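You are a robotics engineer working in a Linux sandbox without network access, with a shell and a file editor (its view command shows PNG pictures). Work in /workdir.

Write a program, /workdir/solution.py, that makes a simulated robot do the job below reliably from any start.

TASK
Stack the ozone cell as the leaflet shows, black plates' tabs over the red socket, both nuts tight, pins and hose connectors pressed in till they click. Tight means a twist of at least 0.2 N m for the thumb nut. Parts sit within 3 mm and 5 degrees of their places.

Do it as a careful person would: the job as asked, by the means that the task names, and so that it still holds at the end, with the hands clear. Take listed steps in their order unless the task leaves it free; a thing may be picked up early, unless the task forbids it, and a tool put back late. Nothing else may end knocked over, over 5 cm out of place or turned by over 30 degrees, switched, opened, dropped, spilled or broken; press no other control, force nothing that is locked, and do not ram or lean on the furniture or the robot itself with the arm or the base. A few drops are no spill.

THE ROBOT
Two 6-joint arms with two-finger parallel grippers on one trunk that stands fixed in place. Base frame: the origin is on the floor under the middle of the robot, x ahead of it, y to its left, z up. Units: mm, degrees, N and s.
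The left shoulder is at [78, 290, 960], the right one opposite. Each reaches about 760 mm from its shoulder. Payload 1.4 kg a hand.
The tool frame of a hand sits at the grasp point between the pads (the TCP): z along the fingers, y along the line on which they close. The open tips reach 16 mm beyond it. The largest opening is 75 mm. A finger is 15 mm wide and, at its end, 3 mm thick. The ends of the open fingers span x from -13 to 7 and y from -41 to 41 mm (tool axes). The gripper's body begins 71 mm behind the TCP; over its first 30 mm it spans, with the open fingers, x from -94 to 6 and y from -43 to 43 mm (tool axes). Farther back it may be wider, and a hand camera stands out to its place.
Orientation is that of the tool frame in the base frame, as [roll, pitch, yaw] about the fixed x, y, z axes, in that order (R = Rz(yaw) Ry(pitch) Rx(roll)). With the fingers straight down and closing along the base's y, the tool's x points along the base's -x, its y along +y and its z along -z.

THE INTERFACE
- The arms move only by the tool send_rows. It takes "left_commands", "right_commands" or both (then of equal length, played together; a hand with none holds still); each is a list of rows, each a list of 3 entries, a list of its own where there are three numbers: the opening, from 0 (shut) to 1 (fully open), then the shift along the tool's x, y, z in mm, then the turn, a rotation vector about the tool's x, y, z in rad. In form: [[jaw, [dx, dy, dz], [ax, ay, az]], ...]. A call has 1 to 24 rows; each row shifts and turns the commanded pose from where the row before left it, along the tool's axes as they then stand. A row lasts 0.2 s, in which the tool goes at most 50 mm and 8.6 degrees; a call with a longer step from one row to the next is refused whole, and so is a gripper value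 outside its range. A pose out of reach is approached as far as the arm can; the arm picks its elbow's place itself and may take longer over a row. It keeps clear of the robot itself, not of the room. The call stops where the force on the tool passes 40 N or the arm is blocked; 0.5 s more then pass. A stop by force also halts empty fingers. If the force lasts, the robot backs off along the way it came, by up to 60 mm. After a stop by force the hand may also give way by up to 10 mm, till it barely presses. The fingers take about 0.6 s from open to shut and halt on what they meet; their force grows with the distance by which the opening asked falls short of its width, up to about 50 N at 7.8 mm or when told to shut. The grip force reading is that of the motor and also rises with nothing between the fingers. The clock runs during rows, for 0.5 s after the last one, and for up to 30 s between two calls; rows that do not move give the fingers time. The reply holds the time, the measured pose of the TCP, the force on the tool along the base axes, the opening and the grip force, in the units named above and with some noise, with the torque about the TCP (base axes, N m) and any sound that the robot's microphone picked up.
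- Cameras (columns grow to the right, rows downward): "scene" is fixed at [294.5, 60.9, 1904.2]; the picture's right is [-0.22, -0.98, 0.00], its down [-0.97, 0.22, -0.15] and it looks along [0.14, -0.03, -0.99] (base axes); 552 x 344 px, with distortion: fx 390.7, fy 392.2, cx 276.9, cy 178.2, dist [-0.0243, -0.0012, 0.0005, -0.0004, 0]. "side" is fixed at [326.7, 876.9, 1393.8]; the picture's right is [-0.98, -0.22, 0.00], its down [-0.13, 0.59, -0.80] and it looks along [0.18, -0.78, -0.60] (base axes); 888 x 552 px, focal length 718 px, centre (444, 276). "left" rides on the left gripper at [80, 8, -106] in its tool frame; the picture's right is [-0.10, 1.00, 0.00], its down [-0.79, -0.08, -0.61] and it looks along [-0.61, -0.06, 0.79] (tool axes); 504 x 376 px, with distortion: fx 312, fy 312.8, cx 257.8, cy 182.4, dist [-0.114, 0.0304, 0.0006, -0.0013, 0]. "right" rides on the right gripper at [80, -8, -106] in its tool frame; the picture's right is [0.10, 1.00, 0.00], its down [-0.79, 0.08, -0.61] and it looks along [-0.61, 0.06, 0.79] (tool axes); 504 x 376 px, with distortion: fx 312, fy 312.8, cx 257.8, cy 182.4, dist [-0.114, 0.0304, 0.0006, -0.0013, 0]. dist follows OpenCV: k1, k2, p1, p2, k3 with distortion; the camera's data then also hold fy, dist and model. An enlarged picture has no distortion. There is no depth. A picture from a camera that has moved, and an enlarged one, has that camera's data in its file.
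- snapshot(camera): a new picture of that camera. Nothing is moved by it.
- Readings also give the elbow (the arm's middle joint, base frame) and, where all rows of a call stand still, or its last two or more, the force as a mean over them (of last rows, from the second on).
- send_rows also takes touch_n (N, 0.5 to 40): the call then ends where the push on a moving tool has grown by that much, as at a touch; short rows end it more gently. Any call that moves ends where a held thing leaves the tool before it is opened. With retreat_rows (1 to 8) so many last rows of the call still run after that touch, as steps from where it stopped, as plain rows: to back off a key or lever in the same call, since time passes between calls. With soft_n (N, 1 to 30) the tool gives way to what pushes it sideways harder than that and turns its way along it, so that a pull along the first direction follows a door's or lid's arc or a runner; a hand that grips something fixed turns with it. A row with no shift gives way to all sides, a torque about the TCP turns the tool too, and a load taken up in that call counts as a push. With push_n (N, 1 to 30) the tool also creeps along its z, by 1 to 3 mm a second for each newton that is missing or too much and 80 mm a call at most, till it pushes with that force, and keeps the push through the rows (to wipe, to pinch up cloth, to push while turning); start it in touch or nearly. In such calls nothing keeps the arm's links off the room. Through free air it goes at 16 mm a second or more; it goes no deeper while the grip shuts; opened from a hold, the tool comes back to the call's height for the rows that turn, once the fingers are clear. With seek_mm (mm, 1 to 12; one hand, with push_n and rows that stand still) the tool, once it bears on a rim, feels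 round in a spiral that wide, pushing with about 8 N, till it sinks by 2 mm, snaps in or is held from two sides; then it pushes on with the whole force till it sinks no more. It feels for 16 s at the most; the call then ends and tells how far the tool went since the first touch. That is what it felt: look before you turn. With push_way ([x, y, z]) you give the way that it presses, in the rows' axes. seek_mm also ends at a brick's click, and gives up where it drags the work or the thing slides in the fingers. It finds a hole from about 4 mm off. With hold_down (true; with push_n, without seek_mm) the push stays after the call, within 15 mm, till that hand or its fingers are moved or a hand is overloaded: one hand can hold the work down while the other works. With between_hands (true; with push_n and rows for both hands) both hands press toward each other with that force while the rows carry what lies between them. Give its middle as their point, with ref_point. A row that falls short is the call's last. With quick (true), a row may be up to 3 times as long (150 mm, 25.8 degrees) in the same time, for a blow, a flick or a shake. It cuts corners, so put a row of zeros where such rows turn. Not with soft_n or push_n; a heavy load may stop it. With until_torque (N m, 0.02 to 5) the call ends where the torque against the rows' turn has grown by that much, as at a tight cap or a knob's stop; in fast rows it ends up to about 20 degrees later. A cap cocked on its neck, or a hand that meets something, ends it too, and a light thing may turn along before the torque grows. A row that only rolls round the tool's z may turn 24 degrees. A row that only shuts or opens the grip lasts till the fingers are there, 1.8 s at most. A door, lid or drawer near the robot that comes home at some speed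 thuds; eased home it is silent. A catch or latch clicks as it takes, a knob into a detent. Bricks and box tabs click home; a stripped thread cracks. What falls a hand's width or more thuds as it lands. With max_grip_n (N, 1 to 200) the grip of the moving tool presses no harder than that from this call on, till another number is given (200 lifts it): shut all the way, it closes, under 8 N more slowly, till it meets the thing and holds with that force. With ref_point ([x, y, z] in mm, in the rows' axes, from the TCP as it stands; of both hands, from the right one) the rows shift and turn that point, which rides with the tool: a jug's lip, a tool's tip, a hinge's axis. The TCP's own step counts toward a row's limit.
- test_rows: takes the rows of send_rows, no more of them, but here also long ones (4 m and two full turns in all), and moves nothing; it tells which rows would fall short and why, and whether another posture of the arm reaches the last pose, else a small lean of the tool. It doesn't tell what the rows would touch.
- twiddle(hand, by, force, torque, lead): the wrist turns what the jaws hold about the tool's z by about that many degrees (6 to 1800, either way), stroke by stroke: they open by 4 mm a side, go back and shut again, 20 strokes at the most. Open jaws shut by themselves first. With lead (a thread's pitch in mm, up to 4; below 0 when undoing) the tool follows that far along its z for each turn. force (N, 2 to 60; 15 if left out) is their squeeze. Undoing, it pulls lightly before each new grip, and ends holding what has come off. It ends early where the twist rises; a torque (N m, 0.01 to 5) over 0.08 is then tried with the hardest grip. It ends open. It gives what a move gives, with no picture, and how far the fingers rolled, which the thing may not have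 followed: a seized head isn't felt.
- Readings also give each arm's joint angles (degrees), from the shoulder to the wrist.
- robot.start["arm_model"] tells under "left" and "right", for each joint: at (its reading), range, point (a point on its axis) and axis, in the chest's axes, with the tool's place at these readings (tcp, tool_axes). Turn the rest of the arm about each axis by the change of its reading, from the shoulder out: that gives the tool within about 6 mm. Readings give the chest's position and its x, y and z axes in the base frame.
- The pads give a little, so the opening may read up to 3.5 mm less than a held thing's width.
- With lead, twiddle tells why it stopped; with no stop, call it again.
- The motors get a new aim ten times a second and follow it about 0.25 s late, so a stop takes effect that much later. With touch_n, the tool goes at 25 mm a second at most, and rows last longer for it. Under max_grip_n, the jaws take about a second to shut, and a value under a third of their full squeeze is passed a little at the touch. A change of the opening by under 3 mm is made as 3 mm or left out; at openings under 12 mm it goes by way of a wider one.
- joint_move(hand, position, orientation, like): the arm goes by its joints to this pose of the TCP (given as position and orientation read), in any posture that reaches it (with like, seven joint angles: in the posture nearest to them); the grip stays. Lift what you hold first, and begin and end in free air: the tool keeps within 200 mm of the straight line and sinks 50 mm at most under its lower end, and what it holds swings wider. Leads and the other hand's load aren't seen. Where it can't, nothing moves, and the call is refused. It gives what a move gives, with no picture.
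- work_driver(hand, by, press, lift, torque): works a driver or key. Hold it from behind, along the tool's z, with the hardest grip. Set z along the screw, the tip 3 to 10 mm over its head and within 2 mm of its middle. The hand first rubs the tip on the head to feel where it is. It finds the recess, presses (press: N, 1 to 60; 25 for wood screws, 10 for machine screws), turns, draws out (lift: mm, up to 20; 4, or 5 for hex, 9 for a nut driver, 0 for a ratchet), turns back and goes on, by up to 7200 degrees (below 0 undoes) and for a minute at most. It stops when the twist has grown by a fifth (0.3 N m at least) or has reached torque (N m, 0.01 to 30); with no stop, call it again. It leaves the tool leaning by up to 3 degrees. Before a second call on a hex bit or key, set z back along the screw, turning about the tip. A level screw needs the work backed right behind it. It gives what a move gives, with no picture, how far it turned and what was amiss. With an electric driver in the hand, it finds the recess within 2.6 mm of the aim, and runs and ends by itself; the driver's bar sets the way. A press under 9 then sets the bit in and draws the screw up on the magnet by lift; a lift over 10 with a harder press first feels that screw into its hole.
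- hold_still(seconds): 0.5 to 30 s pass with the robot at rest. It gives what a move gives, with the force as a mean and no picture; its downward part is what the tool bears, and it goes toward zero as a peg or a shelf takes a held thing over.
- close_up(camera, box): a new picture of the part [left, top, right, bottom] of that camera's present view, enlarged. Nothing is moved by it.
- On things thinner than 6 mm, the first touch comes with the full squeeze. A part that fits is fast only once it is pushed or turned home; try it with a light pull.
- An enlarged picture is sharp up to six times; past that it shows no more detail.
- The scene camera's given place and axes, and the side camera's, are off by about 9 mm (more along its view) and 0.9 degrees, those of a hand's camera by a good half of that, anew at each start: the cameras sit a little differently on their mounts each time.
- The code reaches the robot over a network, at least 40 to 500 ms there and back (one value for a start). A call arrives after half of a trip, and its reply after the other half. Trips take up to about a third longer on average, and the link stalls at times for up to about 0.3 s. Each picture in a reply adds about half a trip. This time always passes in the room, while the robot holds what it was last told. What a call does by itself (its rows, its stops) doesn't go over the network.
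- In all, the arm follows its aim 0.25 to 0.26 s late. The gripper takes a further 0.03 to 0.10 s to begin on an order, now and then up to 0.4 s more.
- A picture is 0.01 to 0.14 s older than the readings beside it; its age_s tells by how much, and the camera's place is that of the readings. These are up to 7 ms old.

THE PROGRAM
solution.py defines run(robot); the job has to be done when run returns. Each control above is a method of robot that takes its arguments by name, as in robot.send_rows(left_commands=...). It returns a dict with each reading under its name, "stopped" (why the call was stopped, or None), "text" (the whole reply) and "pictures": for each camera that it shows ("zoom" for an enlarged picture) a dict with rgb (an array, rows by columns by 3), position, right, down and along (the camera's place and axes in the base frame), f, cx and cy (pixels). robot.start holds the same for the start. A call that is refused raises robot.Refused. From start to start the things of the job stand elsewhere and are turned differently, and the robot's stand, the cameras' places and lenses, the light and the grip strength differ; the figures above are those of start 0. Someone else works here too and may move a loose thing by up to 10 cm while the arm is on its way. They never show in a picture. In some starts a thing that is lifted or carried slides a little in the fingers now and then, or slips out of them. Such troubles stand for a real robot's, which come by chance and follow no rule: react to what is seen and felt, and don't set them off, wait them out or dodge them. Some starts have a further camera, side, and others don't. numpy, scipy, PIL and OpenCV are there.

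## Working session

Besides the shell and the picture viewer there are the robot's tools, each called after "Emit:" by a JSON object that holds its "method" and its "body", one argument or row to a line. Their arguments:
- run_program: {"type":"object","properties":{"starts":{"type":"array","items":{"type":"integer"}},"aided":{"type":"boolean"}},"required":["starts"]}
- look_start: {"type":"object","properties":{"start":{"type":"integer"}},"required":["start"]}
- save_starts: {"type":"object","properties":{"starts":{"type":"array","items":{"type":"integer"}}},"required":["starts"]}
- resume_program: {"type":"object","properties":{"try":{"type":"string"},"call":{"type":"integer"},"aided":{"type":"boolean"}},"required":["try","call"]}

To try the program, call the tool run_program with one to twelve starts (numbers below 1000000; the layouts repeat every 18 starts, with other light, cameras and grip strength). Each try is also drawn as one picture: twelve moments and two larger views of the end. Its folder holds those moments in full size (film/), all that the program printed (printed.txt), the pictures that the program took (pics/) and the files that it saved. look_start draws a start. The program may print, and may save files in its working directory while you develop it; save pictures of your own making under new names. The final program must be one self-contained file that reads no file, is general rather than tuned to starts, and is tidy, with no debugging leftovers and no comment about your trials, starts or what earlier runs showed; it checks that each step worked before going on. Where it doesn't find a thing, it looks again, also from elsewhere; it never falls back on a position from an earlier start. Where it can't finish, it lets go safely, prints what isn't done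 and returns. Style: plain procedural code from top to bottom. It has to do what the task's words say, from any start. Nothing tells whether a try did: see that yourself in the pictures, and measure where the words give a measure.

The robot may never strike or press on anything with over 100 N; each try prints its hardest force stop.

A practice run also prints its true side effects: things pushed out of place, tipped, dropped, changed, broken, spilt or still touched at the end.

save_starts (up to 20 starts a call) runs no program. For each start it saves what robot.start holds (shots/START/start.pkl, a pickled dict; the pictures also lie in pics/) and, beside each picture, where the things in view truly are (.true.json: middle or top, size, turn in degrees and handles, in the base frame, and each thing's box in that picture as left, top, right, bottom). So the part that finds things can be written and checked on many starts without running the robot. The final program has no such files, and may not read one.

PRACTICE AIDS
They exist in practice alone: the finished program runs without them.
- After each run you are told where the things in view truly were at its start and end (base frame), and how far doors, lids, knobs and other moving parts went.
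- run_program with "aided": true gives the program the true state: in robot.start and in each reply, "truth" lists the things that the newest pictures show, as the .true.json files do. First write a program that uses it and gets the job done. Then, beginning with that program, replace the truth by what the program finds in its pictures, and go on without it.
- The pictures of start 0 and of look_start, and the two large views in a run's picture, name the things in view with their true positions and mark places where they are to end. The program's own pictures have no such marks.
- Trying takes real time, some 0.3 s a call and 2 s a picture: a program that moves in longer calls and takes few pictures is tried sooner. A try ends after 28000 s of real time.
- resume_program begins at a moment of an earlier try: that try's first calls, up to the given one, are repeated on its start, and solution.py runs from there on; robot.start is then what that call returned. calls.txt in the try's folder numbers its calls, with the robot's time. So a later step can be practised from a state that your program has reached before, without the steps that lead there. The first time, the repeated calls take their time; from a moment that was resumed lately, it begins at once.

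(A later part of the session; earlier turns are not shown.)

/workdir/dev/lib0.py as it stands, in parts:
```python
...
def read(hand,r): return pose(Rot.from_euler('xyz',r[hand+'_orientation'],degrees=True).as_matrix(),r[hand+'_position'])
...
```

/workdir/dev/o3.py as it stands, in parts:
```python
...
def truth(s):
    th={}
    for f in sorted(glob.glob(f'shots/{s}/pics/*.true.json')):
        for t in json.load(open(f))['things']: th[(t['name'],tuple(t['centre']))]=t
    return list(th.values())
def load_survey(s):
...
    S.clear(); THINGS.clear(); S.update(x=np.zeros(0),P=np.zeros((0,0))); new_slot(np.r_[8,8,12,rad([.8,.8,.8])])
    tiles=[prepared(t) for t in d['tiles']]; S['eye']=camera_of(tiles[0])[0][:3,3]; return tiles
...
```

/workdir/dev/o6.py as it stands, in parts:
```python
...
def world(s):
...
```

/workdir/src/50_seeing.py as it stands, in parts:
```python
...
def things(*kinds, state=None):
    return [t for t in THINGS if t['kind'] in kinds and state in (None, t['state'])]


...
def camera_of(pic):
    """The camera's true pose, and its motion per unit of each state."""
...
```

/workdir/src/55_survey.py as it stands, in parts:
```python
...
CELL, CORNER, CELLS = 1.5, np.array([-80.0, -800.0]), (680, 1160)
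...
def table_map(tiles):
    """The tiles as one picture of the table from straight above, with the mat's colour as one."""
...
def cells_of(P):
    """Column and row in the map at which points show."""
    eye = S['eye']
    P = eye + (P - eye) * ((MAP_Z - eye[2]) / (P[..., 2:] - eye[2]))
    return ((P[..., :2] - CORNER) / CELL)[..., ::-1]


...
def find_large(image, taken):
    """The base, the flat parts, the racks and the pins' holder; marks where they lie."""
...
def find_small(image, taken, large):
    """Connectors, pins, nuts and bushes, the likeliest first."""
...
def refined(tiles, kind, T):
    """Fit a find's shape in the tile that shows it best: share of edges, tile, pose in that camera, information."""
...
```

```bash
cd /workdir; cat src/40_motion.py src/50_seeing.py
```

```text
# ---------------------------------------------------------------- moving the arms

# How far friction keeps a moving joint behind its aim, how far off it can hold a resting one,
# and how stiff the joints are (N mm per rad).
FRICTION = rad([0.18, 0.75, 0.25, 0.22, 0.22, 0.24])
STICTION = rad([0.3, 0.9, 0.75, 0.5, 0.45, 0.4])
STIFFNESS = np.array([80e3, 80e3, 80e3, 10e3, 10e3, 10e3])
# Joints come to rest most evenly when they always make their last motion the same way.
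LAST_WAY = np.array([1, 1, 1, -1, 1, 1])
SHOULDER = np.eye(6)[1]


def call(name, **arguments):
    S['reply'] = getattr(S['robot'], name)(**arguments)
    heard = ' '.join(line for line in S['reply']['text'].split('\n') if 'heard' in line)
    S['snaps'] += heard.count('snap') + heard.count('click') - heard.count('pop')
    return S['reply']


def reading(hand):
    reply = S['reply']
    R = Rotation.from_euler('xyz', reply[hand + '_orientation'], degrees=True).as_matrix()
    return pose(R, reply[hand + '_position'])


def read_joints(hand):
    q = inverse(hand, reading(hand))
    if np.isnan(q).any():
        a, s = rad(S['reply'][hand + '_joint angles']), SIDE[hand]
        q = np.array([-s * a[0], a[1], a[3], a[4], -s * (a[5] - np.pi / 2), -s * a[6]])
    return q


def offsets(hand):
    """How far the joints truly stand from their readings."""
    x = S['x'][ARM[hand]['slot']:][:12]
    return x[:6] + x[6:]


def shift_of(hand):
    """How far the shoulder truly stands from its given place."""
    return S['x'][ARM[hand]['slot'] + 12:][:3]


def true_pose(hand, q):
    return shifted(forward(hand, q + offsets(hand)), shift_of(hand))


def true_joints(hand, T):
    """The readings at which the tool truly has this pose, or these poses; NaN where out of reach."""
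    return inverse(hand, pose(p=-shift_of(hand)) @ T) - offsets(hand)


def tool(hand):
    """Where the tool truly is."""
    return true_pose(hand, read_joints(hand))


def aim(hand):
    """Where the tool is truly meant to be."""
    return true_pose(hand, ARM[hand]['q'])


def joints_for(hand, T):
    q = true_joints(hand, T)
    if not ((q > JOINT_LOW) & (q < JOINT_HIGH)).all():
        raise Trouble('a pose is out of reach')
    return q


def width(hand):
    return S['reply'][hand + '_grip_width']


def resync(hand):
    ARM[hand].update(q=read_joints(hand), sent=reading(hand), way=np.zeros(6), push=np.zeros(6))


def rows_to(hand, q):
    """Rows that take the arm on to the joint aim q, making up for sag and friction."""
    arm, rows = ARM[hand], []
    arm['way'] = np.clip(arm['way'] + 4 * (q - arm['q']) / FRICTION, -1, 1)
    arm['q'] = q
    goal = forward(hand, q + arm['trim'] + arm['push'] + FRICTION * arm['way'])
    whole = twist(inv(arm['sent']) @ goal)
    for left in range(int(max(norm(whole[:3]) / 49, deg(norm(whole[3:])) / 8.4)) + 1, 0, -1):
        # The robot takes rows to 0.1 mm and 0.01 degrees; what is cut off goes into the next row.
        move = twist(inv(arm['sent']) @ goal) / left
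        move = np.r_[move[:3].round(1), rad(deg(move[3:]).round(2))]
        rows.append([arm['jaw'], move[:3].tolist(), move[3:].tolist()])
        arm['sent'] = nudged(arm['sent'], move)
    return rows


def play(hand, path, pace=1.0, **options):
    """Send the arm through joint aims, in rows short enough."""
    rows = []
    for q in path:
        last = ARM[hand]['q']
        a, b = forward(hand, last), forward(hand, q)
        n = int(max(norm((b - a)[:3, 3]) / 42, deg(np.abs(q - last).max()) / 7, deg(norm(twist(inv(a) @ b)[3:])) / 7) / pace) + 1
        for k in range(1, n + 1):
            rows += rows_to(hand, last + (q - last) * k / n)
    for i in range(0, len(rows), 24):
        send(hand, rows[i:i + 24], **options)


def send(hand, rows, **options):
    stopped = call('send_rows', **{hand + '_commands': rows}, **options)['stopped']
    if stopped:
        resync(hand)
        raise Stopped(f'the {hand} arm was stopped: {stopped}')


def jaws(hand, opening, force=200):
    ARM[hand]['jaw'] = float(np.clip(opening / 75, 0, 1))
    send(hand, [[ARM[hand]['jaw'], [0, 0, 0], [0, 0, 0]]], max_grip_n=force)
    return width(hand)


def line(hand, T, step=8.0):
    """Go straight to T in steps of about so many mm, slowing down at the end."""
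    A = aim(hand)
    way, turn = (T - A)[:3, 3], rotvec(A[:3, :3].T @ T[:3, :3])
    n = int(max(norm(way) / step, deg(norm(turn)) / 5)) + 1
    speeds = np.r_[np.ones(n), 0.7, 0.45, 0.25, 0.1, 0]
    play(hand, [joints_for(hand, pose(A[:3, :3] @ rotm(turn * s), A[:3, 3] + way * s))
                for s in np.cumsum(speeds) / speeds.sum()])


def retrim(hand, share=1.0):
    """Aim further by what the joints now fall short."""
    arm = ARM[hand]
    arm['trim'] = np.clip(arm['trim'] + share * (arm['q'] - read_joints(hand)), -2 * STICTION, 2 * STICTION)


def swung(hand, q, dz):
    """These joints with only the shoulder turned, so that the tool rises by about dz."""
    return q - SHOULDER * dz / reach_to(hand, forward(hand, q)[:3, 3])


def risen(hand, q, dz):
    """These joints with the tool straight higher by dz where the arm reaches that, else swung higher."""
    up = true_joints(hand, raised(true_pose(hand, q), dz))
    return up if (up > JOINT_LOW + rad([3, 3, 8, 3, 3, 3])).all() and (up < JOINT_HIGH - rad(3)).all() else swung(hand, q, dz)


def rise(hand, dz, step=8.0):
    q, n = ARM[hand]['q'], int(dz / step) + 1
    top = risen(hand, q, dz)
    play(hand, [q + (top - q) * min(k / n, 1) for k in range(1, n + 3)])


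def landing_miss(hand, T, points):
    """By how much points that ride with the tool would miss their places at T, if only the shoulder went on."""
    q, goal = read_joints(hand), apply(T, points)
    for _ in range(2):
        q = swung(hand, q, (goal - apply(true_pose(hand, q), points))[:, 2].mean())
    return (apply(true_pose(hand, q), points) - goal)[:, :2]


def hover(hand, T, height, points, tolerance, tries=6):
    """Come to rest so that the shoulder alone, going down by height, takes the tool to T."""
    q = swung(hand, joints_for(hand, T), height)
    back = q - 2 * STICTION * LAST_WAY
    for k in range(tries):
        play(hand, [back] * 3 + [q + (back - q) * (1 - s) ** 2 for s in np.arange(1, 13) / 12] + [q], pace=0.4)
        miss = norm(landing_miss(hand, T, points), axis=1).max()
        if miss < tolerance * (1 + 0.15 * k) and abs((q - read_joints(hand))[1]) < rad(0.5):
            break
        retrim(hand, 0.9 if k == 0 else 0.6)
    return miss


def sink(hand, depth, step=2.0):
    """Go down by the shoulder alone."""
    q, n = ARM[hand]['q'], int(depth / step) + 1
    play(hand, [swung(hand, q, -depth * min(k / n, 1)) for k in range(1, n + 2)])


def bear_down(hand, q, force, point):
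    """Aim the joints beyond q, so that this point of the tool presses down with about this force."""
    arm, rows = ARM[hand], []
    lever = true_pose(hand, q)[:3, :3] @ point
    start, before = arm['q'], arm['push']
    after = -force * carried(jacobian(hand, q + offsets(hand)), lever)[2] / STIFFNESS
    for share in (0.4, 0.8, 1, 1, 1):
        arm['push'] = before + share * (after - before)
        rows += rows_to(hand, start + share * (q - start))
    send(hand, rows)
# ---------------------------------------------------------------- keeping track of arms, cameras and things

# One Kalman filter holds the error of the overhead camera, each arm's fixed joint offsets, the part
# of them that changes with posture, its shoulder's shift, and each thing's pose (in base axes).
FIXED_SD = rad([1, 1.2, 1.5, 4, 3, 4])
DRIFT_SD = rad([0.2, 0.3, 0.3, 0.35, 0.35, 0.35])
PLAY_SD = rad([0.1, 0.05, 0.05, 0.06, 0.06, 0.1])
FIT_SD = np.r_[0.2, 0.2, 0.4, rad([0.25, 0.2, 0.12])]
RESTING = np.r_[0.4, rad([0.3, 0.3])]
OCCLUDERS = [[[7, 0, 17.5], [-10, 0, 17.5], [8.5, 3.5, 16], [-10, 3.5, 16], [9, 7.5, -14], [9, 0, -14],
              [-29, 0, -14], [-29, 7.5, -14]],
             [[9, 7.5, -14], [9, 0, -14], [-29, 0, -14], [-29, 7.5, -14], [9, 27, -56], [9, 0, -56],
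              [-60, 0, -56], [-60, 27, -56]],
             [[9, 27, -56], [9, 0, -56], [-60, 0, -56], [-60, 27, -56], [9, 40, -75], [-95, 40, -69],
              [-95, 0, -69], [9, 0, -75]]]


def new_slot(sd):
    slot = len(S['x'])
    S['x'], S['P'] = np.r_[S['x'], np.zeros(len(sd))], np.pad(S['P'], (0, len(sd)))
    S['P'][slot:, slot:] = np.diag(np.square(sd))
    return slot


def set_pose(thing, T, shift, turn=5.0, resting=RESTING):
    """Start afresh with a thing's pose, known to within shift mm and turn degrees."""
    i = slice(thing['slot'], thing['slot'] + 6)
    S['P'][i, :] = S['P'][:, i] = 0
    S['P'][i, i] = np.diag(np.square(np.r_[shift, shift, resting, rad(turn)]))
    thing['T'] = T


def add_thing(kind, T, shift, turn=5.0):
    thing = {'kind': kind, 'shape': SHAPE[kind], 'slot': new_slot(np.ones(6)), 'state': 'loose'}
    set_pose(thing, T, shift, turn)
    THINGS.append(thing)
    return thing


def things(*kinds, state=None):
    return [t for t in THINGS if t['kind'] in kinds and state in (None, t['state'])]


def moved_by(T, x):
    return pose(rotm(x[3:]) @ T[:3, :3], T[:3, 3] + x[:3])


def loosen(thing, sd):
    """A thing may have moved by about this much; a held one in the tool's axes, about the TCP."""
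    i = slice(thing['slot'], thing['slot'] + 6)
    S['P'][i, i] += np.diag(np.square(sd))


def unsettle(shift, turn):
    """The base may have slid by about so many mm and degrees, with all that is on it."""
    base = things('base')[0]
    J = np.zeros((len(S['x']), 3))
    for t in [base] + [t for t in THINGS if t['state'] in ('standing', 'set')]:
        J[t['slot'] + np.array([0, 1, 5]), [0, 1, 2]] = 1
        J[t['slot']:t['slot'] + 3, 2] = np.cross(UP, (t['T'] - base['T'])[:3, 3])
    S['P'] += J @ np.diag(np.square([shift, shift, rad(turn)])) @ J.T


def tool_motion(hand, q):
    """The tool's true pose, and its motion per unit of each state."""
    J, slot = np.zeros((6, len(S['x']))), ARM[hand]['slot']
    J[:, slot:slot + 15] = np.c_[np.tile(jacobian(hand, q + offsets(hand)), 2), np.eye(6, 3)]
    return true_pose(hand, q), J


def carried(J, arm):
    """The same motions, as seen at a point that lies so far from theirs."""
    return np.r_[J[:3] + np.cross(J[3:].T, arm).T, J[3:]]


def camera_of(pic):
    """The camera's true pose, and its motion per unit of each state."""
    if 'hand' not in pic:
        return moved_by(given_pose(pic), S['x'][:6]), np.eye(6, len(S['x']))
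    T, J = tool_motion(pic['hand'], pic['q'])
    C = T @ ARM[pic['hand']]['mount']
    return C, carried(J, (C - T)[:3, 3])


def motion_of(thing):
    """A thing's motion per unit of each state; brings a held thing's pose up to date."""
    if thing['state'] != 'held':
        return np.eye(6, len(S['x']), thing['slot'])
    T, J = tool_motion(thing['hand'], read_joints(thing['hand']))
    J[:, thing['slot']:thing['slot'] + 6] = np.kron(np.eye(2), T[:3, :3])
    thing['T'] = T @ thing['grip']
    return carried(J, (thing['T'] - T)[:3, 3])


def expected(pic, thing):
    """A thing's pose in the camera, and how it changes (along its own axes) with the states."""
    own, (C, J) = motion_of(thing), camera_of(pic)
    return inv(C) @ thing['T'], np.kron(np.eye(2), thing['T'][:3, :3].T) @ (own - carried(J, (thing['T'] - C)[:3, 3]))


def fit_spread(thing, T):
    """Errors of a fit that its edges don't show; a small thing's distance is the least sure."""
    sight = np.r_[inv(T)[:3, 3], 0, 0, 0] * (0.002 if thing['kind'] in ('base', *FLAT) else 0.008)
    return np.diag(FIT_SD ** 2) + np.outer(sight, sight)


def correct(dx):
    S['x'] = S['x'] + dx
    for t in THINGS:
        step = dx[t['slot']:t['slot'] + 6]
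        if t['state'] == 'held':
            t['grip'] = pose(rotm(step[3:]), step[:3]) @ t['grip']
        else:
            t['T'] = moved_by(t['T'], step)


def absorb(pic, thing, seen, H):
    """Correct all states by a thing's pose as fitted in a picture, with information H."""
    H = np.linalg.solve(np.eye(6) + H @ fit_spread(thing, seen), H)
    dx = np.zeros(len(S['x']))
    for _ in range(3):
        T, J = expected(pic, thing)
        K = S['P'] @ J.T @ np.linalg.solve(np.eye(6) + H @ J @ S['P'] @ J.T, H)
        step = K @ (twist(inv(T) @ seen) + J @ dx) - dx
        correct(step)
        dx += step
    P = S['P'] - K @ J @ S['P']
    S['P'] = (P + P.T) / 2


def absorb_touch(thing, z):
    """Correct all states by knowing that a held thing rests so high over the base."""
    base = things('base')[0]
    J = motion_of(thing)[2] - motion_of(base)[2]
    miss = z - (inv(base['T']) @ thing['T'])[2, 3]
    if abs(miss) < 3:
        K = S['P'] @ J / (J @ S['P'] @ J + 0.4 ** 2)
        correct(K * miss)
        S['P'] -= np.outer(K, J @ S['P'])


def age(hand, q):
    """Let the changing part of an arm's offsets fade with the way it has gone since its last picture."""
    arm = ARM[hand]
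    way = norm(q - arm['seen at'])
    keep = np.exp(-way / rad(40))
    i = slice(arm['slot'] + 6, arm['slot'] + 12)
    S['x'][i] *= keep
    S['P'][i, :] *= keep
    S['P'][:, i] *= keep
    S['P'][i, i] += np.diag((1 - keep ** 2) * DRIFT_SD ** 2 + min(1.0, way / rad(0.5)) * PLAY_SD ** 2)
    arm['seen at'] = q


def photo(hand, centre=None, span=None):
    """A picture from a hand; with a centre, enlarged to about span mm round that point."""
    arm = ARM[hand]
    if centre is None:
        pic = call_camera('snapshot', camera=hand)
    else:
        c = apply(inv(tool(hand) @ arm['mount']), centre)
        h, w = arm['lens']['rgb'].shape[:2]
        half = np.array([w, h]) / 2 * np.clip(span * arm['lens']['f'] / max(c[2], 30) / h, 0.25, 0.9)
        mid = np.clip(pixels(arm['lens'], c), half, [w, h] - half)
        pic = call_camera('close_up', camera=hand, box=[int(v) for v in np.r_[mid - half, mid + half]])
    pic.update(hand=hand, q=read_joints(hand))
    age(hand, pic['q'])
    back = inv(arm['mount'])
    for side in (-1, 1):
        for corners in OCCLUDERS:
            c = apply(back, finger(corners, side, width(hand)))
            c[:, 2] = np.maximum(c[:, 2], 15)
            hull = cv2.convexHull(pixels(pic, c).clip(-3000, 3000).round().astype(np.int32))
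            cv2.fillConvexPoly(pic['free'], hull, 0)
    body = pixels(pic, apply(back, [[x, y, z] for x, z in ((10, -66), (-95, -66), (10, -95)) for y in (-60, 0, 60)]))
    cv2.fillConvexPoly(pic['free'], cv2.convexHull(body.clip(-3000, 3000).round().astype(np.int32)), 0)
    pic['free'] = cv2.erode(pic['free'], np.ones((5, 5), np.uint8))
    return pic


def call_camera(name, **arguments):
    pictures = getattr(S['robot'], name)(**arguments)['pictures']
    return prepared(pictures['zoom' if name == 'close_up' else arguments['camera']])


def set_screens(pic, but):
    """Note which other things may hide edges in this picture."""
    back = inv(camera_of(pic)[0])
    for t in THINGS:
        motion_of(t)
    pic['screens'] = [(t['shape'], back @ t['T']) for t in THINGS
                      if t is not but and t['state'] != 'lost' and norm((t['T'] - but['T'])[:2, 3]) < 200]


def observe(pic, thing, least=0.55, start=None):
    """Find a resting thing near where it is expected and correct the states; gives the share of edges found."""
    set_screens(pic, thing)
    T0, J = expected(pic, thing)
    spread = J @ S['P'] @ J.T + fit_spread(thing, T0)
    sd = np.sqrt(np.diag(spread))
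    T = T0 if start is None else start
    upright = int(np.abs(thing['T'][2, :3]).argmax())
    level = [k for k in range(3) if k != upright]
    doubt = sd[level].max() + sd[3:][level].max() * (upright == 2) * norm(middle_of(thing['kind'], np.eye(4)))
    if start is None and doubt * pic['f'] / norm(T0[:3, 3]) > 2.5:
        turn = 0 if upright == 2 and len(turns_of(thing['kind'])) > 2 else 2 * int(min(1.5 * deg(sd[3 + upright]), 6))
        T = search(pic, thing['shape'], T0, min(3 * doubt, 35), turn, axes=level, about=upright)[0]
    T, share, count, H = fit(pic, thing['shape'], T, np.linalg.inv(spread), T0=T0)
    miss = twist(inv(T0) @ T)
    S['last fit'] = (T, share, count, miss @ np.linalg.solve(spread, miss))
    if count < 20 or share < least or miss @ np.linalg.solve(spread, miss) > 50:
        return 0.0
    absorb(pic, thing, T, H / 2)
    return share


def in_view(pic, thing):
    set_screens(pic, thing)
    T = expected(pic, thing)[0]
    return norm(T[:3, 3]) < 420 and len(edge_points(pic, thing['shape'], T)[0]) > (60 if thing['kind'] in FLAT else 22)


def observe_all(pic, but=None):
    """Correct the states by all resting things in a picture, the large ones first; gives those that were found."""
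    top = sorted(things(*FLAT, state='set'), key=lambda t: t['T'][2, 3])[-2:]
    resting = things(*FLAT, state='loose') + top + things('base') + things('nut', 'bush', state='loose')
    return [t for t in resting if t is not but and in_view(pic, t) and observe(pic, t, 0.5 if t['kind'] == 'base' and top else 0.7)]


def get_bearings(pic):
    """With the arm's errors still unknown, find all large things in view as one shape. True where that worked."""
    group = [t for t in things('base', *FLAT, state='loose') if in_view(pic, t)]
    if not group:
        return False
    lead = max(group, key=lambda t: len(edge_points(pic, t['shape'], expected(pic, t)[0])[0]))
    shape = [('part', t['shape'], inv(lead['T']) @ t['T']) for t in group]
    pic['screens'] = []
    T = search(pic, shape, expected(pic, lead)[0], 40, 12, blur=3)[0]
    T = fit(pic, shape, T, [20, 20, 20, 0.1, 0.1, 0.1], spans=(10, 8, 6, 4, 3, 2))[0]
    return observe(pic, lead, 0.7, start=T) > 0


def begin(robot):
    S.clear(), ARM.clear(), THINGS.clear()
    S.update(robot=robot, reply=robot.start, snaps=0, placed={}, x=np.zeros(0), P=np.zeros((0, 0)))
    new_slot(np.r_[8, 8, 12, rad([0.8, 0.8, 0.8])])
    for hand, side in SIDE.items():
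        lens = robot.start['pictures'][hand]
        q = read_joints(hand)
        mount = pose((inv(reading(hand)) @ given_pose(lens))[:3, :3], [80, 8 * side, -106.5])
        slot = new_slot(np.r_[FIXED_SD, DRIFT_SD, 6, 6, 6])
        # The readings are nearly true in position at a working pose, so the shift mostly undoes the offsets there.
        mix = np.eye(len(S['x']))
        mix[slot + 12:, slot:slot + 6] = -jacobian(hand, rad([0, 35, 90, 55, 0, 0]))[:3]
        S['P'] = mix @ S['P'] @ mix.T
        ARM[hand] = {'slot': slot, 'seen at': q, 'jaw': 1.0, 'held': None, 'learnt': False, 'trim': np.zeros(6),
                     'lens': lens, 'mount': fit_mount(prepared(lens), mount, width(hand))[0]}
        resync(hand)
```

```bash
cd /workdir; cat dev/debug.py dev/m1.py dev/v1.py dev/o7.py dev/o6.py dev/o3.py tmp/o7s.sh tmp/lg.sh
```

```text
import pickle, time, traceback
np.set_printoptions(precision=1,suppress=True,linewidth=200)
D={'calls':0,'n':0,'t0':time.time(),'log':[]}
def draw(pic,items,k=1):
    im=cv2.resize(pic['rgb'][:,:,::-1],None,fx=k,fy=k,interpolation=cv2.INTER_CUBIC)
    for shape,T,col in items:
        P,uv,n=edge_points(pic,shape,T,6)
        for u in (uv+.5)*k-.5: cv2.circle(im,(int(u[0]*16),int(u[1]*16)),8,col,-1,cv2.LINE_AA,4)
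    return im
def desc(thing,m):
    if 'hook' in m:
        T=thing['T']@m['hook']; return '%s-drag%d(l%d,o%d)'%(m['hand'][0],norm(m['shift']),deg(np.arccos(-T[2,2])),m['opening'])
    T=thing['T']@m['grip']['G']; U=m['spot']['T']@m['turned']; f=lambda T:'%d/%d'%(round(deg(np.arcsin(-T[2,0]))),round(deg(np.arcsin(T[2,1]))))
    return '%s[w%d %s>%s d%d]%s'%(m['hand'][0],m['grip']['across'],f(T),f(U),m['drop'],'' if m['final'] else '@%d,%d,%d'%tuple(m['spot']['T'][:3,3]))
def fmt(a):
    if isinstance(a,(float,np.floating)): return '%.2f'%a if abs(a)<10 else '%.1f'%a
    if isinstance(a,(tuple,list)): return '('+' '.join(map(fmt,a))+')'
    return ' '.join(str(a).split()).replace('[ ','[')
def dbg(*a,pic=None,move=None):
    s=' '.join(map(fmt,a))
    if move: s+=' '+desc(*move)
    if pic is not None:
        name='p%03d'%pic.get('no',D['calls']); s+=' <%s>'%name
        d={k:v for k,v in pic.items() if isinstance(k,str) and k not in('gx','gy','screens')}
        d['C']=camera_of(pic)[0]; back=inv(d['C']); items=[]
        for t in THINGS:
            if t['state']=='held': motion_of(t); items.append((t['shape'],back@t['T'],(0,255,255),t['kind']))
            elif t['state'] in('loose','lost') or t['kind'] not in FLAT[:3] or t is S.get('in work'): items.append((t['shape'],back@t['T'],(0,255,0),t['kind']))
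        d['things']=[(i[3],i[1]) for i in items]; pic['screens']=[]
        if 'hand' in pic: d['mount']=ARM[pic['hand']]['mount']
        pickle.dump(d,open(name+'.pkl','wb')); cv2.imwrite(name+'.jpg',draw(pic,[i[:3] for i in items],1.5))
    open('log.txt','a').write('%d %s\n'%(D['calls'],s))
_call,_call_camera=call,call_camera
def call(name,**a):
    D['calls']+=1; D['n']+=1
    if D['n']>D.get('limit',1300) or time.time()-D['t0']>D.get('real',5000): raise RuntimeError('limit')
    r=_call(name,**a)
    for h in SIDE:
        if h+'_commands' in a and 'trim' in ARM[h]: D['log'].append((D['calls'],h,ARM[h]['q'].copy(),ARM[h]['trim'].copy(),ARM[h]['way'].copy(),ARM[h]['push'].copy(),read_joints(h),r[h+'_force'],r[h+'_moment'],r[h+'_grip_width'],ARM[h]['held'] is not None))
    x=[l for l in r['text'].split('\n') if l.strip() and not l.strip().startswith(('left','right','chest','clock','stops so far'))]
    if name not in('snapshot','close_up') and (x or r['stopped']): dbg('  TEXT',' / '.join(x)[:260])
    return r
def call_camera(name,**a):
    D['calls']+=1; return _call_camera(name,**a)
_photo=photo
def photo(*a,**k):
    p=_photo(*a,**k); p['no']=D['calls']; return p
def checkpoint(name):
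    S['reply']=dict(S['reply'],pictures={}); pickle.dump(({k:v for k,v in S.items() if k not in('robot',) and not(isinstance(k,tuple))},ARM,THINGS,D['calls']),open('ck_%s.pkl'%name,'wb')); pickle.dump(D['log'],open('joints.pkl','wb'))
    dbg('CK',name,'clock',S['reply']['clock'],'real %.0f'%(time.time()-D['t0']))
def restore(robot,path):
    s,a,t,D['calls']=pickle.load(open('/workdir/runs/'+path+'.pkl','rb')); S.clear(); S.update(s,robot=robot); S.setdefault('snaps',0); ARM.clear(); ARM.update(a); THINGS[:]=t
    for x in THINGS: x['shape']=SHAPE[x['kind']]
def side(name,P,half=60,cam='side'):
    sd=S['views'][cam]; u,v=pixels(sd,apply(inv(given_pose(sd)),np.array(P,float)))
    p=call_camera('close_up',camera=cam,box=[int(u-half*1.6),int(v-half),int(u+half*1.6),int(v+half)]); cv2.imwrite(name+'.jpg',p['rgb'][:,:,::-1])
def opening_moves(robot):
    begin(robot); S['views']={k:{a:b for a,b in v.items() if a!='rgb'} for k,v in robot.start['pictures'].items()}
    survey(); dbg('survey',[t['kind'] for t in THINGS].__len__())
    for h in SIDE: learn_arm(h)
    checkpoint('start')
def guarded(f):
    def run(robot):
        try: f(robot)
        except Exception: dbg('EXC',traceback.format_exc()[-700:]); checkpoint('exc'); print('EXC')
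    return run
NAMES={'red pin':'red terminal pin','black pin':'black terminal pin','connector':'hose connector','nut':'thumb nut'}
def where(hand):
    B=base_pose(); T=inv(B)@tool(hand)@ARM[hand]['held']['grip']
    return '%s tilt%s F%s'%(T[:3,3],deg(T[:2,2]),np.array(S['reply'][hand+'_force'])@B[:3,:3])
def true_of(hand,thing=None):
    if not D.get('aided'): return ''
    thing=thing or ARM[hand]['held']; motion_of(thing); p=middle_of(thing['kind'],thing['T'])
    r=S['robot'].snapshot(camera=hand); D['calls']+=1
    c=[(norm(t['centre']-p),np.array(t['centre']),t['tilt']) for t in r.get('truth',[]) if t['name']==NAMES[thing['kind']]]
    if not c: return 'TRUE ?'
    d,c,tilt=min(c,key=lambda c:c[0]); return 'TRUE %s tilt %d err %s'%(c,tilt,p-c)
@guarded
def run(robot):
    opening_moves(robot)
    for h in SIDE: dbg(h,deg(offsets(h)),shift_of(h),ARM[h]['mount'][:3,3])
    for step in range(12):
        attempt(step); checkpoint(str(step))
exec(open('/workdir/dev/o6.py').read().split("if __name__=='__main__':\n  for s in SS:\n    t0")[0])
for s in SS:
    world(s); c=collections.Counter(t['kind'] for t in THINGS); print(s,{k:c[k]-n for k,n in dict(NEEDED,**FURNITURE).items() if c[k]!=n},end='; ')
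    tiles=load_survey(s); im=table_map(tiles)
    for h in SIDE: ARM[h]={'slot':new_slot(np.r_[FIXED_SD,DRIFT_SD,6,6,6]),'held':None}
    survey()
    o=np.ascontiguousarray((im*[90,110,125]).clip(0,255).astype(np.uint8)[:,:,::-1])
    for t in THINGS:
        for sh in t['shape'][:1] if t['kind'] not in PLUGS+('nut',) else t['shape']:
            P=solid_points(sh)
            if len(P): cv2.polylines(o,[cv2.convexHull(cells_of(apply(t['T'],P)).round().astype(np.int32))],True,(0,255,0))
    cv2.imwrite(f'tmp/v{s:02d}.png',o[600:190:-1,980:140:-1])
exec(open('/workdir/dev/o6.py').read().split("if __name__=='__main__':\n  for s in SS:\n    t0")[0])
def loadw(s):
    a,b,c=pickle.load(open(f'/workdir/tmp/w{s}.pkl','rb')); S.clear(); S.update(a); THINGS[:]=b; ARM.update(c)
    for t in THINGS: t['shape']=SHAPE[t['kind']]; t['home']=t['T']
def do(step):
    out=[]; kind,slot=STEPS[step]
    for n in range(5):
        try: t,m=choose(step)
        except Trouble:
            if not things(kind,state='loose'): return kind+' MISSING FAIL'
            t=things(kind,state='loose')[0]; out.append('%s(%d,%d) FAIL'%(kind[:3],*t['T'][:2,3])); t.update(T=goal_of(kind,slot,level_for(step))['T'],state='set'); return ' '.join(out)
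        S['in work']=t
        if n==0 or t is not last: out.append('%s(%d,%d)'%(t['kind'][:3],*t['T'][:2,3]))
        last=t
        out.append(desc(t,m))
        t['T']=shifted(t['T'],m['shift']) if 'hook' in m else m['spot']['T']
        if m.get('final'): t['state']='set'; return ' '.join(out)
    return ' '.join(out)+' LOOP'
if __name__=='__main__':
  for s in SS:
    loadw(s); t0=time.time(); R=[do(k) for k in range(len(STEPS))]
    print('==',s,'%.0fs'%(time.time()-t0),' | '.join(R))
exec(open('/workdir/dev/o3.py').read().split("if __name__")[0])
np.set_printoptions(precision=0,suppress=True,linewidth=200)
def park(h,s): pass
def world(s):
    global overhead_tiles
    tiles=load_survey(s); overhead_tiles=lambda:tiles
    for h in SIDE: ARM[h]={'slot':new_slot(np.r_[FIXED_SD,DRIFT_SD,6,6,6]),'held':None}
    survey()
    # bring onto the truth
    tr=[np.array(t['centre']) for t in truth(s) if t['name']=='cell gasket']
    A=np.array([t['T'][:3,3] for t in things('gasket')]); Bp=np.array([min(tr,key=lambda c:norm(c-a)) for a in A])
    M=cv2.estimateAffinePartial2D(A[:,:2].copy(),Bp[:,:2].copy(),method=cv2.LMEDS)[0]; a=np.arctan2(M[1,0],M[0,0])
    for t in THINGS:
        t['T']=pose(rz(a)@t['T'][:3,:3],np.r_[M@np.r_[t['T'][:2,3],1],t['T'][2,3]])
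    pickle.dump((dict(S),THINGS,ARM),open(f'tmp/w{s}.pkl','wb'))
if __name__=='__main__':
  for s in SS:
    t0=time.time(); world(s); c=collections.Counter(t['kind'] for t in THINGS)
    er=[]
    for t in truth(s):
        k={'spacer bush':'bush','thumb nut':'nut','hose connector':'connector','red terminal pin':'red pin','end plate':'end plate'}.get(t['name'])
        if k=='connector': er.append('yaw%d'%t['yaw'])
        if k and things(k): er.append('%s %.0f'%(k[:3],min(norm((middle_of(k,u['T'])-t['centre'])[:2]) for u in things(k))))
    print(s,'%.0fs'%(time.time()-t0),{k:c[k] for k,n in dict(NEEDED,**FURNITURE).items() if c[k]!=n},*er,[(middle_of('connector',u['T']),round(deg(np.arctan2(*u['T'][1::-1,2])))) for u in things('connector')],S['easel'][:,1].max().round())
    m=height_maps()[0]; cv2.imwrite(f'tmp/h{s:02d}.png',((m-730)*3).clip(0,255).astype(np.uint8)[600:100:-1,1100:130:-1])
exec(open('/workdir/dev/L.py').read())
import sys,json,collections
SS=[int(a) for a in sys.argv[1:]] or list(range(18))
def truth(s):
    th={}
    for f in sorted(glob.glob(f'shots/{s}/pics/*.true.json')):
        for t in json.load(open(f))['things']: th[(t['name'],tuple(t['centre']))]=t
    return list(th.values())
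def load_survey(s):
    d=pickle.load(open(sorted(glob.glob(f'runs/*_start{s}/survey*.pkl'))[-1],'rb'))
    S.clear(); THINGS.clear(); S.update(x=np.zeros(0),P=np.zeros((0,0))); new_slot(np.r_[8,8,12,rad([.8,.8,.8])])
    tiles=[prepared(t) for t in d['tiles']]; S['eye']=camera_of(tiles[0])[0][:3,3]; return tiles
if __name__=='__main__':
  for s in SS:
    tiles=load_survey(s); t0=time.time(); im=table_map(tiles); F=find_all(im)
    c=collections.Counter(k for k,_ in F)
    print(s,'%.1fs'%(time.time()-t0),{k:c[k] for k in list(NEEDED)+['rack','small rack','holder'] if c[k]!=dict(NEEDED,rack=2,holder=1,**{'small rack':1})[k]})
    print('    ',' '.join('%s %.2f'%(k,v) for v,k,_ in sorted(S.pop('rounds',[]),key=lambda r:(r[1],-r[0]))))
    o=np.ascontiguousarray((im*[90,110,125]).clip(0,255).astype(np.uint8)[:,:,::-1])
    for k,T in F:
        p=cells_of(T[:3,3]).astype(int); q=cells_of(apply(T,[0,0,47] if k=='connector' else [40,0,0] if k not in('nut','bush') else [0,0,0])).astype(int)
        cv2.line(o,tuple(map(int,p)),tuple(map(int,q)),(0,255,0)); cv2.putText(o,k,tuple(map(int,p)),0,.4,(0,255,255))
    cv2.imwrite(f'tmp/z{s:02d}.png',o[150:600,130:1050])
cat /workdir/tmp/o7a.txt /workdir/tmp/o7b.txt | python3 -c "
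import sys
for l in sys.stdin:
    p=l.strip().split(' | ')
    if l.startswith('=='): print(' '.join(p[0].split()[1:3]),'rel',l.count('@'),'drag',l.count('drag'),'; '.join(x for x in p if any(k in x for k in '$1'.split(','))))
    elif 'Error' in l: print(l[:150])"
#!/bin/bash
# condensed log
grep -vE "^[0-9]+ (base|learn|at|  at|held|lifted) " /workdir/runs/$1/log.txt | sed -E 's/ <p[0-9]+>//' | cut -c1-${2:-150}
```

```bash
cd /workdir; cat dev/v5.py dev/L.py; cat src/30_edges.py
```

```text
exec(open('/workdir/dev/L.py').read())
import glob
out=[]
for s in range(18):
    st=pickle.load(open(f'shots/{s}/start.pkl','rb'))
    if 'side' not in st['pictures']: continue
    p=st['pictures']['side']; S['reply']=st
    T=reading('left'); back=inv(given_pose(p)); c=pixels(p,apply(back@T,[50,0,-90])).astype(int)
    if not(70<c[0]<818 and 70<c[1]<480): continue
    im=cv2.resize(p['rgb'][:,:,::-1],None,fx=3,fy=3,interpolation=cv2.INTER_CUBIC)
    C=pose((inv(T)@given_pose(st['pictures']['left']))[:3,:3],[80,8,-106])
    P=apply(C,solid_points(box(-15,15,-15,15,-30,0))); 
    for Q,col in((P,(0,255,0)),(solid_points(box(72,108,-7,23,-133,-96)),(0,0,255))):
        cv2.polylines(im,[cv2.convexHull(((pixels(p,apply(back@T,Q))+.5)*3).astype(np.int32))],True,col)
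    cv2.imwrite('tmp/k%d.png'%len(out),cv2.copyMakeBorder(im,90,90,90,90,0)[(c[1]-65)*3:(c[1]+95)*3,(c[0]-50)*3:(c[0]+110)*3]); out.append(s)
    if len(out)==3: break
print(out)
import glob
for _f in sorted(glob.glob('/workdir/src/*.py'))+['/workdir/dev/debug.py']: exec(compile(open(_f).read(),_f,'exec'))
# ---------------------------------------------------------------- fitting shapes to pictures

def given_pose(pic):
    return pose(np.array([pic['right'], pic['down'], pic['along']]).T, pic['position'])


def pixels(pic, c):
    """Pixel coordinates of points given in the camera's axes."""
    x = c[..., :2] / np.maximum(c[..., 2:], 1e-3)
    if 'dist' in pic:
        k1, k2, p1, p2, k3 = pic['dist']
        a, b = np.clip(x[..., 0], -3, 3), np.clip(x[..., 1], -3, 3)
        r2 = a * a + b * b
        g = 1 + np.minimum(r2, 2) * (k1 + np.minimum(r2, 2) * (k2 + np.minimum(r2, 2) * k3))
        x = np.stack([a * g + 2 * p1 * a * b + p2 * (r2 + 2 * a * a),
                      b * g + p1 * (r2 + 2 * b * b) + 2 * p2 * a * b], -1)
    return x * [pic['f'], pic.get('fy', pic['f'])] + [pic['cx'] - 0.5, pic['cy'] - 0.5]


def sample(image, uv):
    uv = uv.astype(np.float32)
    return cv2.remap(image, uv[..., 0], uv[..., 1], cv2.INTER_LINEAR)


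def gradients(rgb, blur=0.8):
    im = cv2.GaussianBlur(16 * np.sqrt(rgb.astype(np.float32) + 8), (0, 0), blur)
    return cv2.Sobel(im, cv2.CV_32F, 1, 0, scale=1 / 8), cv2.Sobel(im, cv2.CV_32F, 0, 1, scale=1 / 8)


def prepared(pic):
    pic = dict(pic, free=np.ones(pic['rgb'].shape[:2], np.uint8), screens=[])
    pic['gx'], pic['gy'] = gradients(pic['rgb'])
    return pic


def edge_points(pic, shape, T, spacing=4):
    """The shape's unhidden edge points at pose T in the camera, with their pixels and normals."""
    step = max(0.4, spacing * norm(T[:3, 3]) / pic['f'])
    P, t = outline(shape, inv(T)[:3, 3], step)
    c = apply(T, P)
    uv = pixels(pic, c)
    d = pixels(pic, c + 0.1 * t @ T[:3, :3].T) - uv
    n = np.c_[d[:, 1], -d[:, 0]] / (norm(d, axis=1, keepdims=True) + 1e-9)
    h, w = pic['free'].shape
    m = (c[:, 2] > 20) & (uv > 2).all(1) & (uv[:, 0] < w - 3) & (uv[:, 1] < h - 3)
    m[m] = pic['free'][uv[m, 1].round().astype(int), uv[m, 0].round().astype(int)] > 0
    for other, U in pic['screens']:
        m &= ~hidden(other, inv(U)[:3, 3], apply(inv(U), c), grow=1.0)
    return P[m], uv[m], n[m]


def nearest_edges(pic, uv, n, span):
    """Offset along each normal to the likeliest edge within span pixels, and its weight."""
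    s = np.arange(-span - 1, span + 1.01, 0.5)
    X = uv[:, None] + s[None, :, None] * n[:, None]
    gx, gy = sample(pic['gx'], X), sample(pic['gy'], X)
    a, b = n[:, 0, None, None], n[:, 1, None, None]
    g = norm(gx * a + gy * b, axis=2)
    mid = g[:, 1:-1]
    peak = (mid >= g[:, :-2]) & (mid > g[:, 2:]) & (mid > 2) & (g > 1.5 * norm(gx * b - gy * a, axis=2))[:, 1:-1]
    score = peak * np.sqrt(mid) * np.exp(-0.5 * (s[1:-1] / (0.6 * span)) ** 2)
    i, j = np.arange(len(uv)), score.argmax(1) + 1
    before, top, after = g[i, j - 1], g[i, j], g[i, j + 1]
    offset = s[j] + 0.25 * np.clip((before - after) / np.minimum(before - 2 * top + after, -1e-6), -1, 1)
    return offset, np.where(score.max(1) > 0, np.minimum(1, top / 8), 0)


def fit(pic, shape, T, prior, spans=(6, 4, 3, 2, 1.5, 1.5), T0=None):
    """Pull the shape onto the picture's edges.

    prior holds standard deviations (or an information matrix) about T0 in the shape's axes.
    Gives the pose, the share of edge points that match, their number and the information.
    """
    T0 = T if T0 is None else T0
    W = prior if np.ndim(prior) == 2 else np.diag(1 / np.square(prior))
    for span in spans:
        P, uv, n = edge_points(pic, shape, T)
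        if len(P) < 8:
            return T, 0.0, 0, np.zeros((6, 6))
        offset, weight = nearest_edges(pic, uv, n, span)
        goal = (uv * n).sum(1) + offset
        for _ in range(3):
            u = (pixels(pic, apply(T, P)) * n).sum(1)
            J = np.array([((pixels(pic, apply(nudged(T, e), P)) * n).sum(1) - u) / e.sum()
                          for e in np.diag([0.01] * 3 + [1e-4] * 3)]).T
            r = goal - u
            w = weight / (1 + (r / (0.3 * span)) ** 2) ** 2
            H = (J.T * w) @ J
            T = nudged(T, np.linalg.solve(H + W, (J.T * w) @ r - W @ twist(inv(T0) @ T)))
    return T, float(((np.abs(r) < 1) & (weight > 0.25)).mean()), len(P), H


def edge_maps(gx, gy, free, blur):
    """For eight directions, how clearly an edge of that direction runs near each pixel."""
    maps = []
    for a in np.arange(8) * np.pi / 8:
        g = norm(gx * np.cos(a) + gy * np.sin(a), axis=2) - norm(gy * np.cos(a) - gx * np.sin(a), axis=2)
        g = np.maximum(g - 0.5, 0)
        g = cv2.dilate((g / (g + 5) * free).astype(np.float32), np.ones((2 * blur - 1, 2 * blur - 1), np.uint8))
        maps.append(cv2.GaussianBlur(g, (0, 0), 0.6 * blur))
    return np.array(maps)


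def search(pic, shape, T, shift, turn=0, blur=2, axes=(0, 1), about=2):
    """Slide the shape along two of its axes and turn it about one; gives the pose that fits best."""
    if ('maps', blur) not in pic:
        pic['maps', blur] = edge_maps(pic['gx'], pic['gy'], pic['free'], blur)
    maps = pic['maps', blur]
    h, w = maps.shape[1:]
    step = 1.3 * blur * norm(T[:3, 3]) / pic['f']
    lines = [np.arange(-(s // step), s // step + 1) * step for s in np.broadcast_to(shift, 2)]
    G = np.zeros((len(lines[0]) * len(lines[1]), 3))
    G[:, axes] = np.array(np.meshgrid(*lines)).reshape(2, -1).T
    best = (T, 0.0)
    for a in np.arange(-turn, turn + 0.1, 2.0):
        R = rotm(np.eye(3)[about] * rad(a))
        P, uv, n = edge_points(pic, shape, T @ pose(R), 7)
        if len(P) < 8:
            continue
        way = np.round(np.arctan2(n[:, 1], n[:, 0]) * 8 / np.pi).astype(int) % 8
        U = pixels(pic, apply(T @ pose(R), P)[None] + (G @ T[:3, :3].T)[:, None]).round().astype(int)
        score = maps[way[None], U[..., 1].clip(0, h - 1), U[..., 0].clip(0, w - 1)].mean(1)
        if score.max() > best[1]:
            best = (T @ pose(R, G[score.argmax()]), score.max())
    return best


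def fit_mount(pic, mount, width):
    """Where the hand's camera truly sits, from the outline of the open fingers."""
    shape = [('line', *finger(FINGER[[a, b]], side, width)) for side in (-1, 1) for a, b in FINGER_EDGES]
    T0 = inv(mount)
    best = (0.0, mount)
    for depth in (-8, -4, 0, 4, 8):
        along = pose(p=shifted(T0, [0, 0, depth])[:3, 3])
        turned = [('line', T0[:3, :3] @ s[1], T0[:3, :3] @ s[2]) for s in shape]
        U = search(pic, turned, along, 11)[0] @ pose(T0[:3, :3])
        U, share, _, _ = fit(pic, shape, U, [8, 8, 8, 0.004, 0.004, 0.004], T0=T0)
        if share > best[0]:
            best = (share, inv(U))
    return best[1], best[0]
```

```bash
cd /workdir; cat > dev/v6.py <<'E'
exec(open('/workdir/dev/o3.py').read().split("if __name__")[0])
s=17
tiles=load_survey(s); image=table_map(tiles); taken=np.zeros(CELLS,np.uint8)
L=find_large(image,taken); F=find_small(image,taken,L)
for k,T in F:
    if k in('bush','nut'):
        r=refined(tiles,k,T); print(k,T[:3,3],r[0],(camera_of(r[1])[0]@r[2])[:3,3])
print([(t['name'],t['centre']) for t in truth(s) if 'bush' in t['name'] or 'nut' in t['name']])
c=cells_of(np.array([365,88,745.])).astype(int)
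cv2.imwrite('tmp/a.png',cv2.resize((image*[90,110,125]).clip(0,255).astype(np.uint8)[c[1]-80:c[1]+40,c[0]-60:c[0]+60,::-1],None,fx=4,fy=4,interpolation=cv2.INTER_CUBIC))
E
python3 dev/v6.py
```

```text
nut [305.6  20.6 740. ] 0.9444444444444444 [305.9  20.7 740.1]
bush [371.3  88.8 740. ] 0.8421052631578947 [371.6  89.  740.1]
bush [282.3  96.4 740. ] 0.8648648648648649 [281.4  96.6 740.1]
nut [505.3 193.2 740. ] 0.8857142857142857 [505.3 193.2 740.1]
bush [362.2  87.3 740. ] 0.39473684210526316 [363.6  87.1 740.1]
[('spacer bush', [392.0, 89.0, 745.0]), ('spacer bush', [300.0, 94.0, 745.0]), ('thumb nut', [327.0, 19.0, 748.0]), ('thumb nut', [524.0, 196.0, 748.0])]
```

```bash
cd /workdir; time python3 dev/v1.py 2>&1 | tail -5
```

```text
0 {}; 1 {'gasket': -1}; 2 {}; 3 {}; 4 {}; 5 {}; 6 {}; 7 {}; 8 {}; 9 {}; 10 {}; 11 {}; 12 {}; 13 {}; 14 {}; 15 {}; 16 {}; 17 {'bush': -1}; 
real	3m24.701s
user	3m40.573s
sys	0m2.611s
```

```bash
cd /workdir; cat > dev/v6.py <<'E'
exec(open('/workdir/dev/o6.py').read().split("if __name__=='__main__':\n  for s in SS:\n    t0")[0])
s=17
_fs=find_small
def find_small(*a):
    F=_fs(*a); print([(k,T[:2,3]) for k,T in F]); return F
_r=refined
def refined(tiles,k,T):
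    r=_r(tiles,k,T)
    if k=='bush': print(T[:2,3],r[0])
    return r
world(s); print([t['T'][:3,3] for t in things('bush')])
E
python3 dev/v6.py
```

```text
[('connector', array([ 344., -440.])), ('connector', array([ 308., -360.])), ('black pin', array([ 543., -394.])), ('red pin', array([ 498., -398.])), ('nut', array([306.,  21.])), ('bush', array([371.,  89.])), ('bush', array([282.,  96.])), ('nut', array([505., 193.])), ('bush', array([362.,  87.]))]
[371.  89.] 0.23684210526315788
[282.  96.] 0.8648648648648649
[362.  87.] 0.21052631578947367
[array([301.,  96., 740.])]
```

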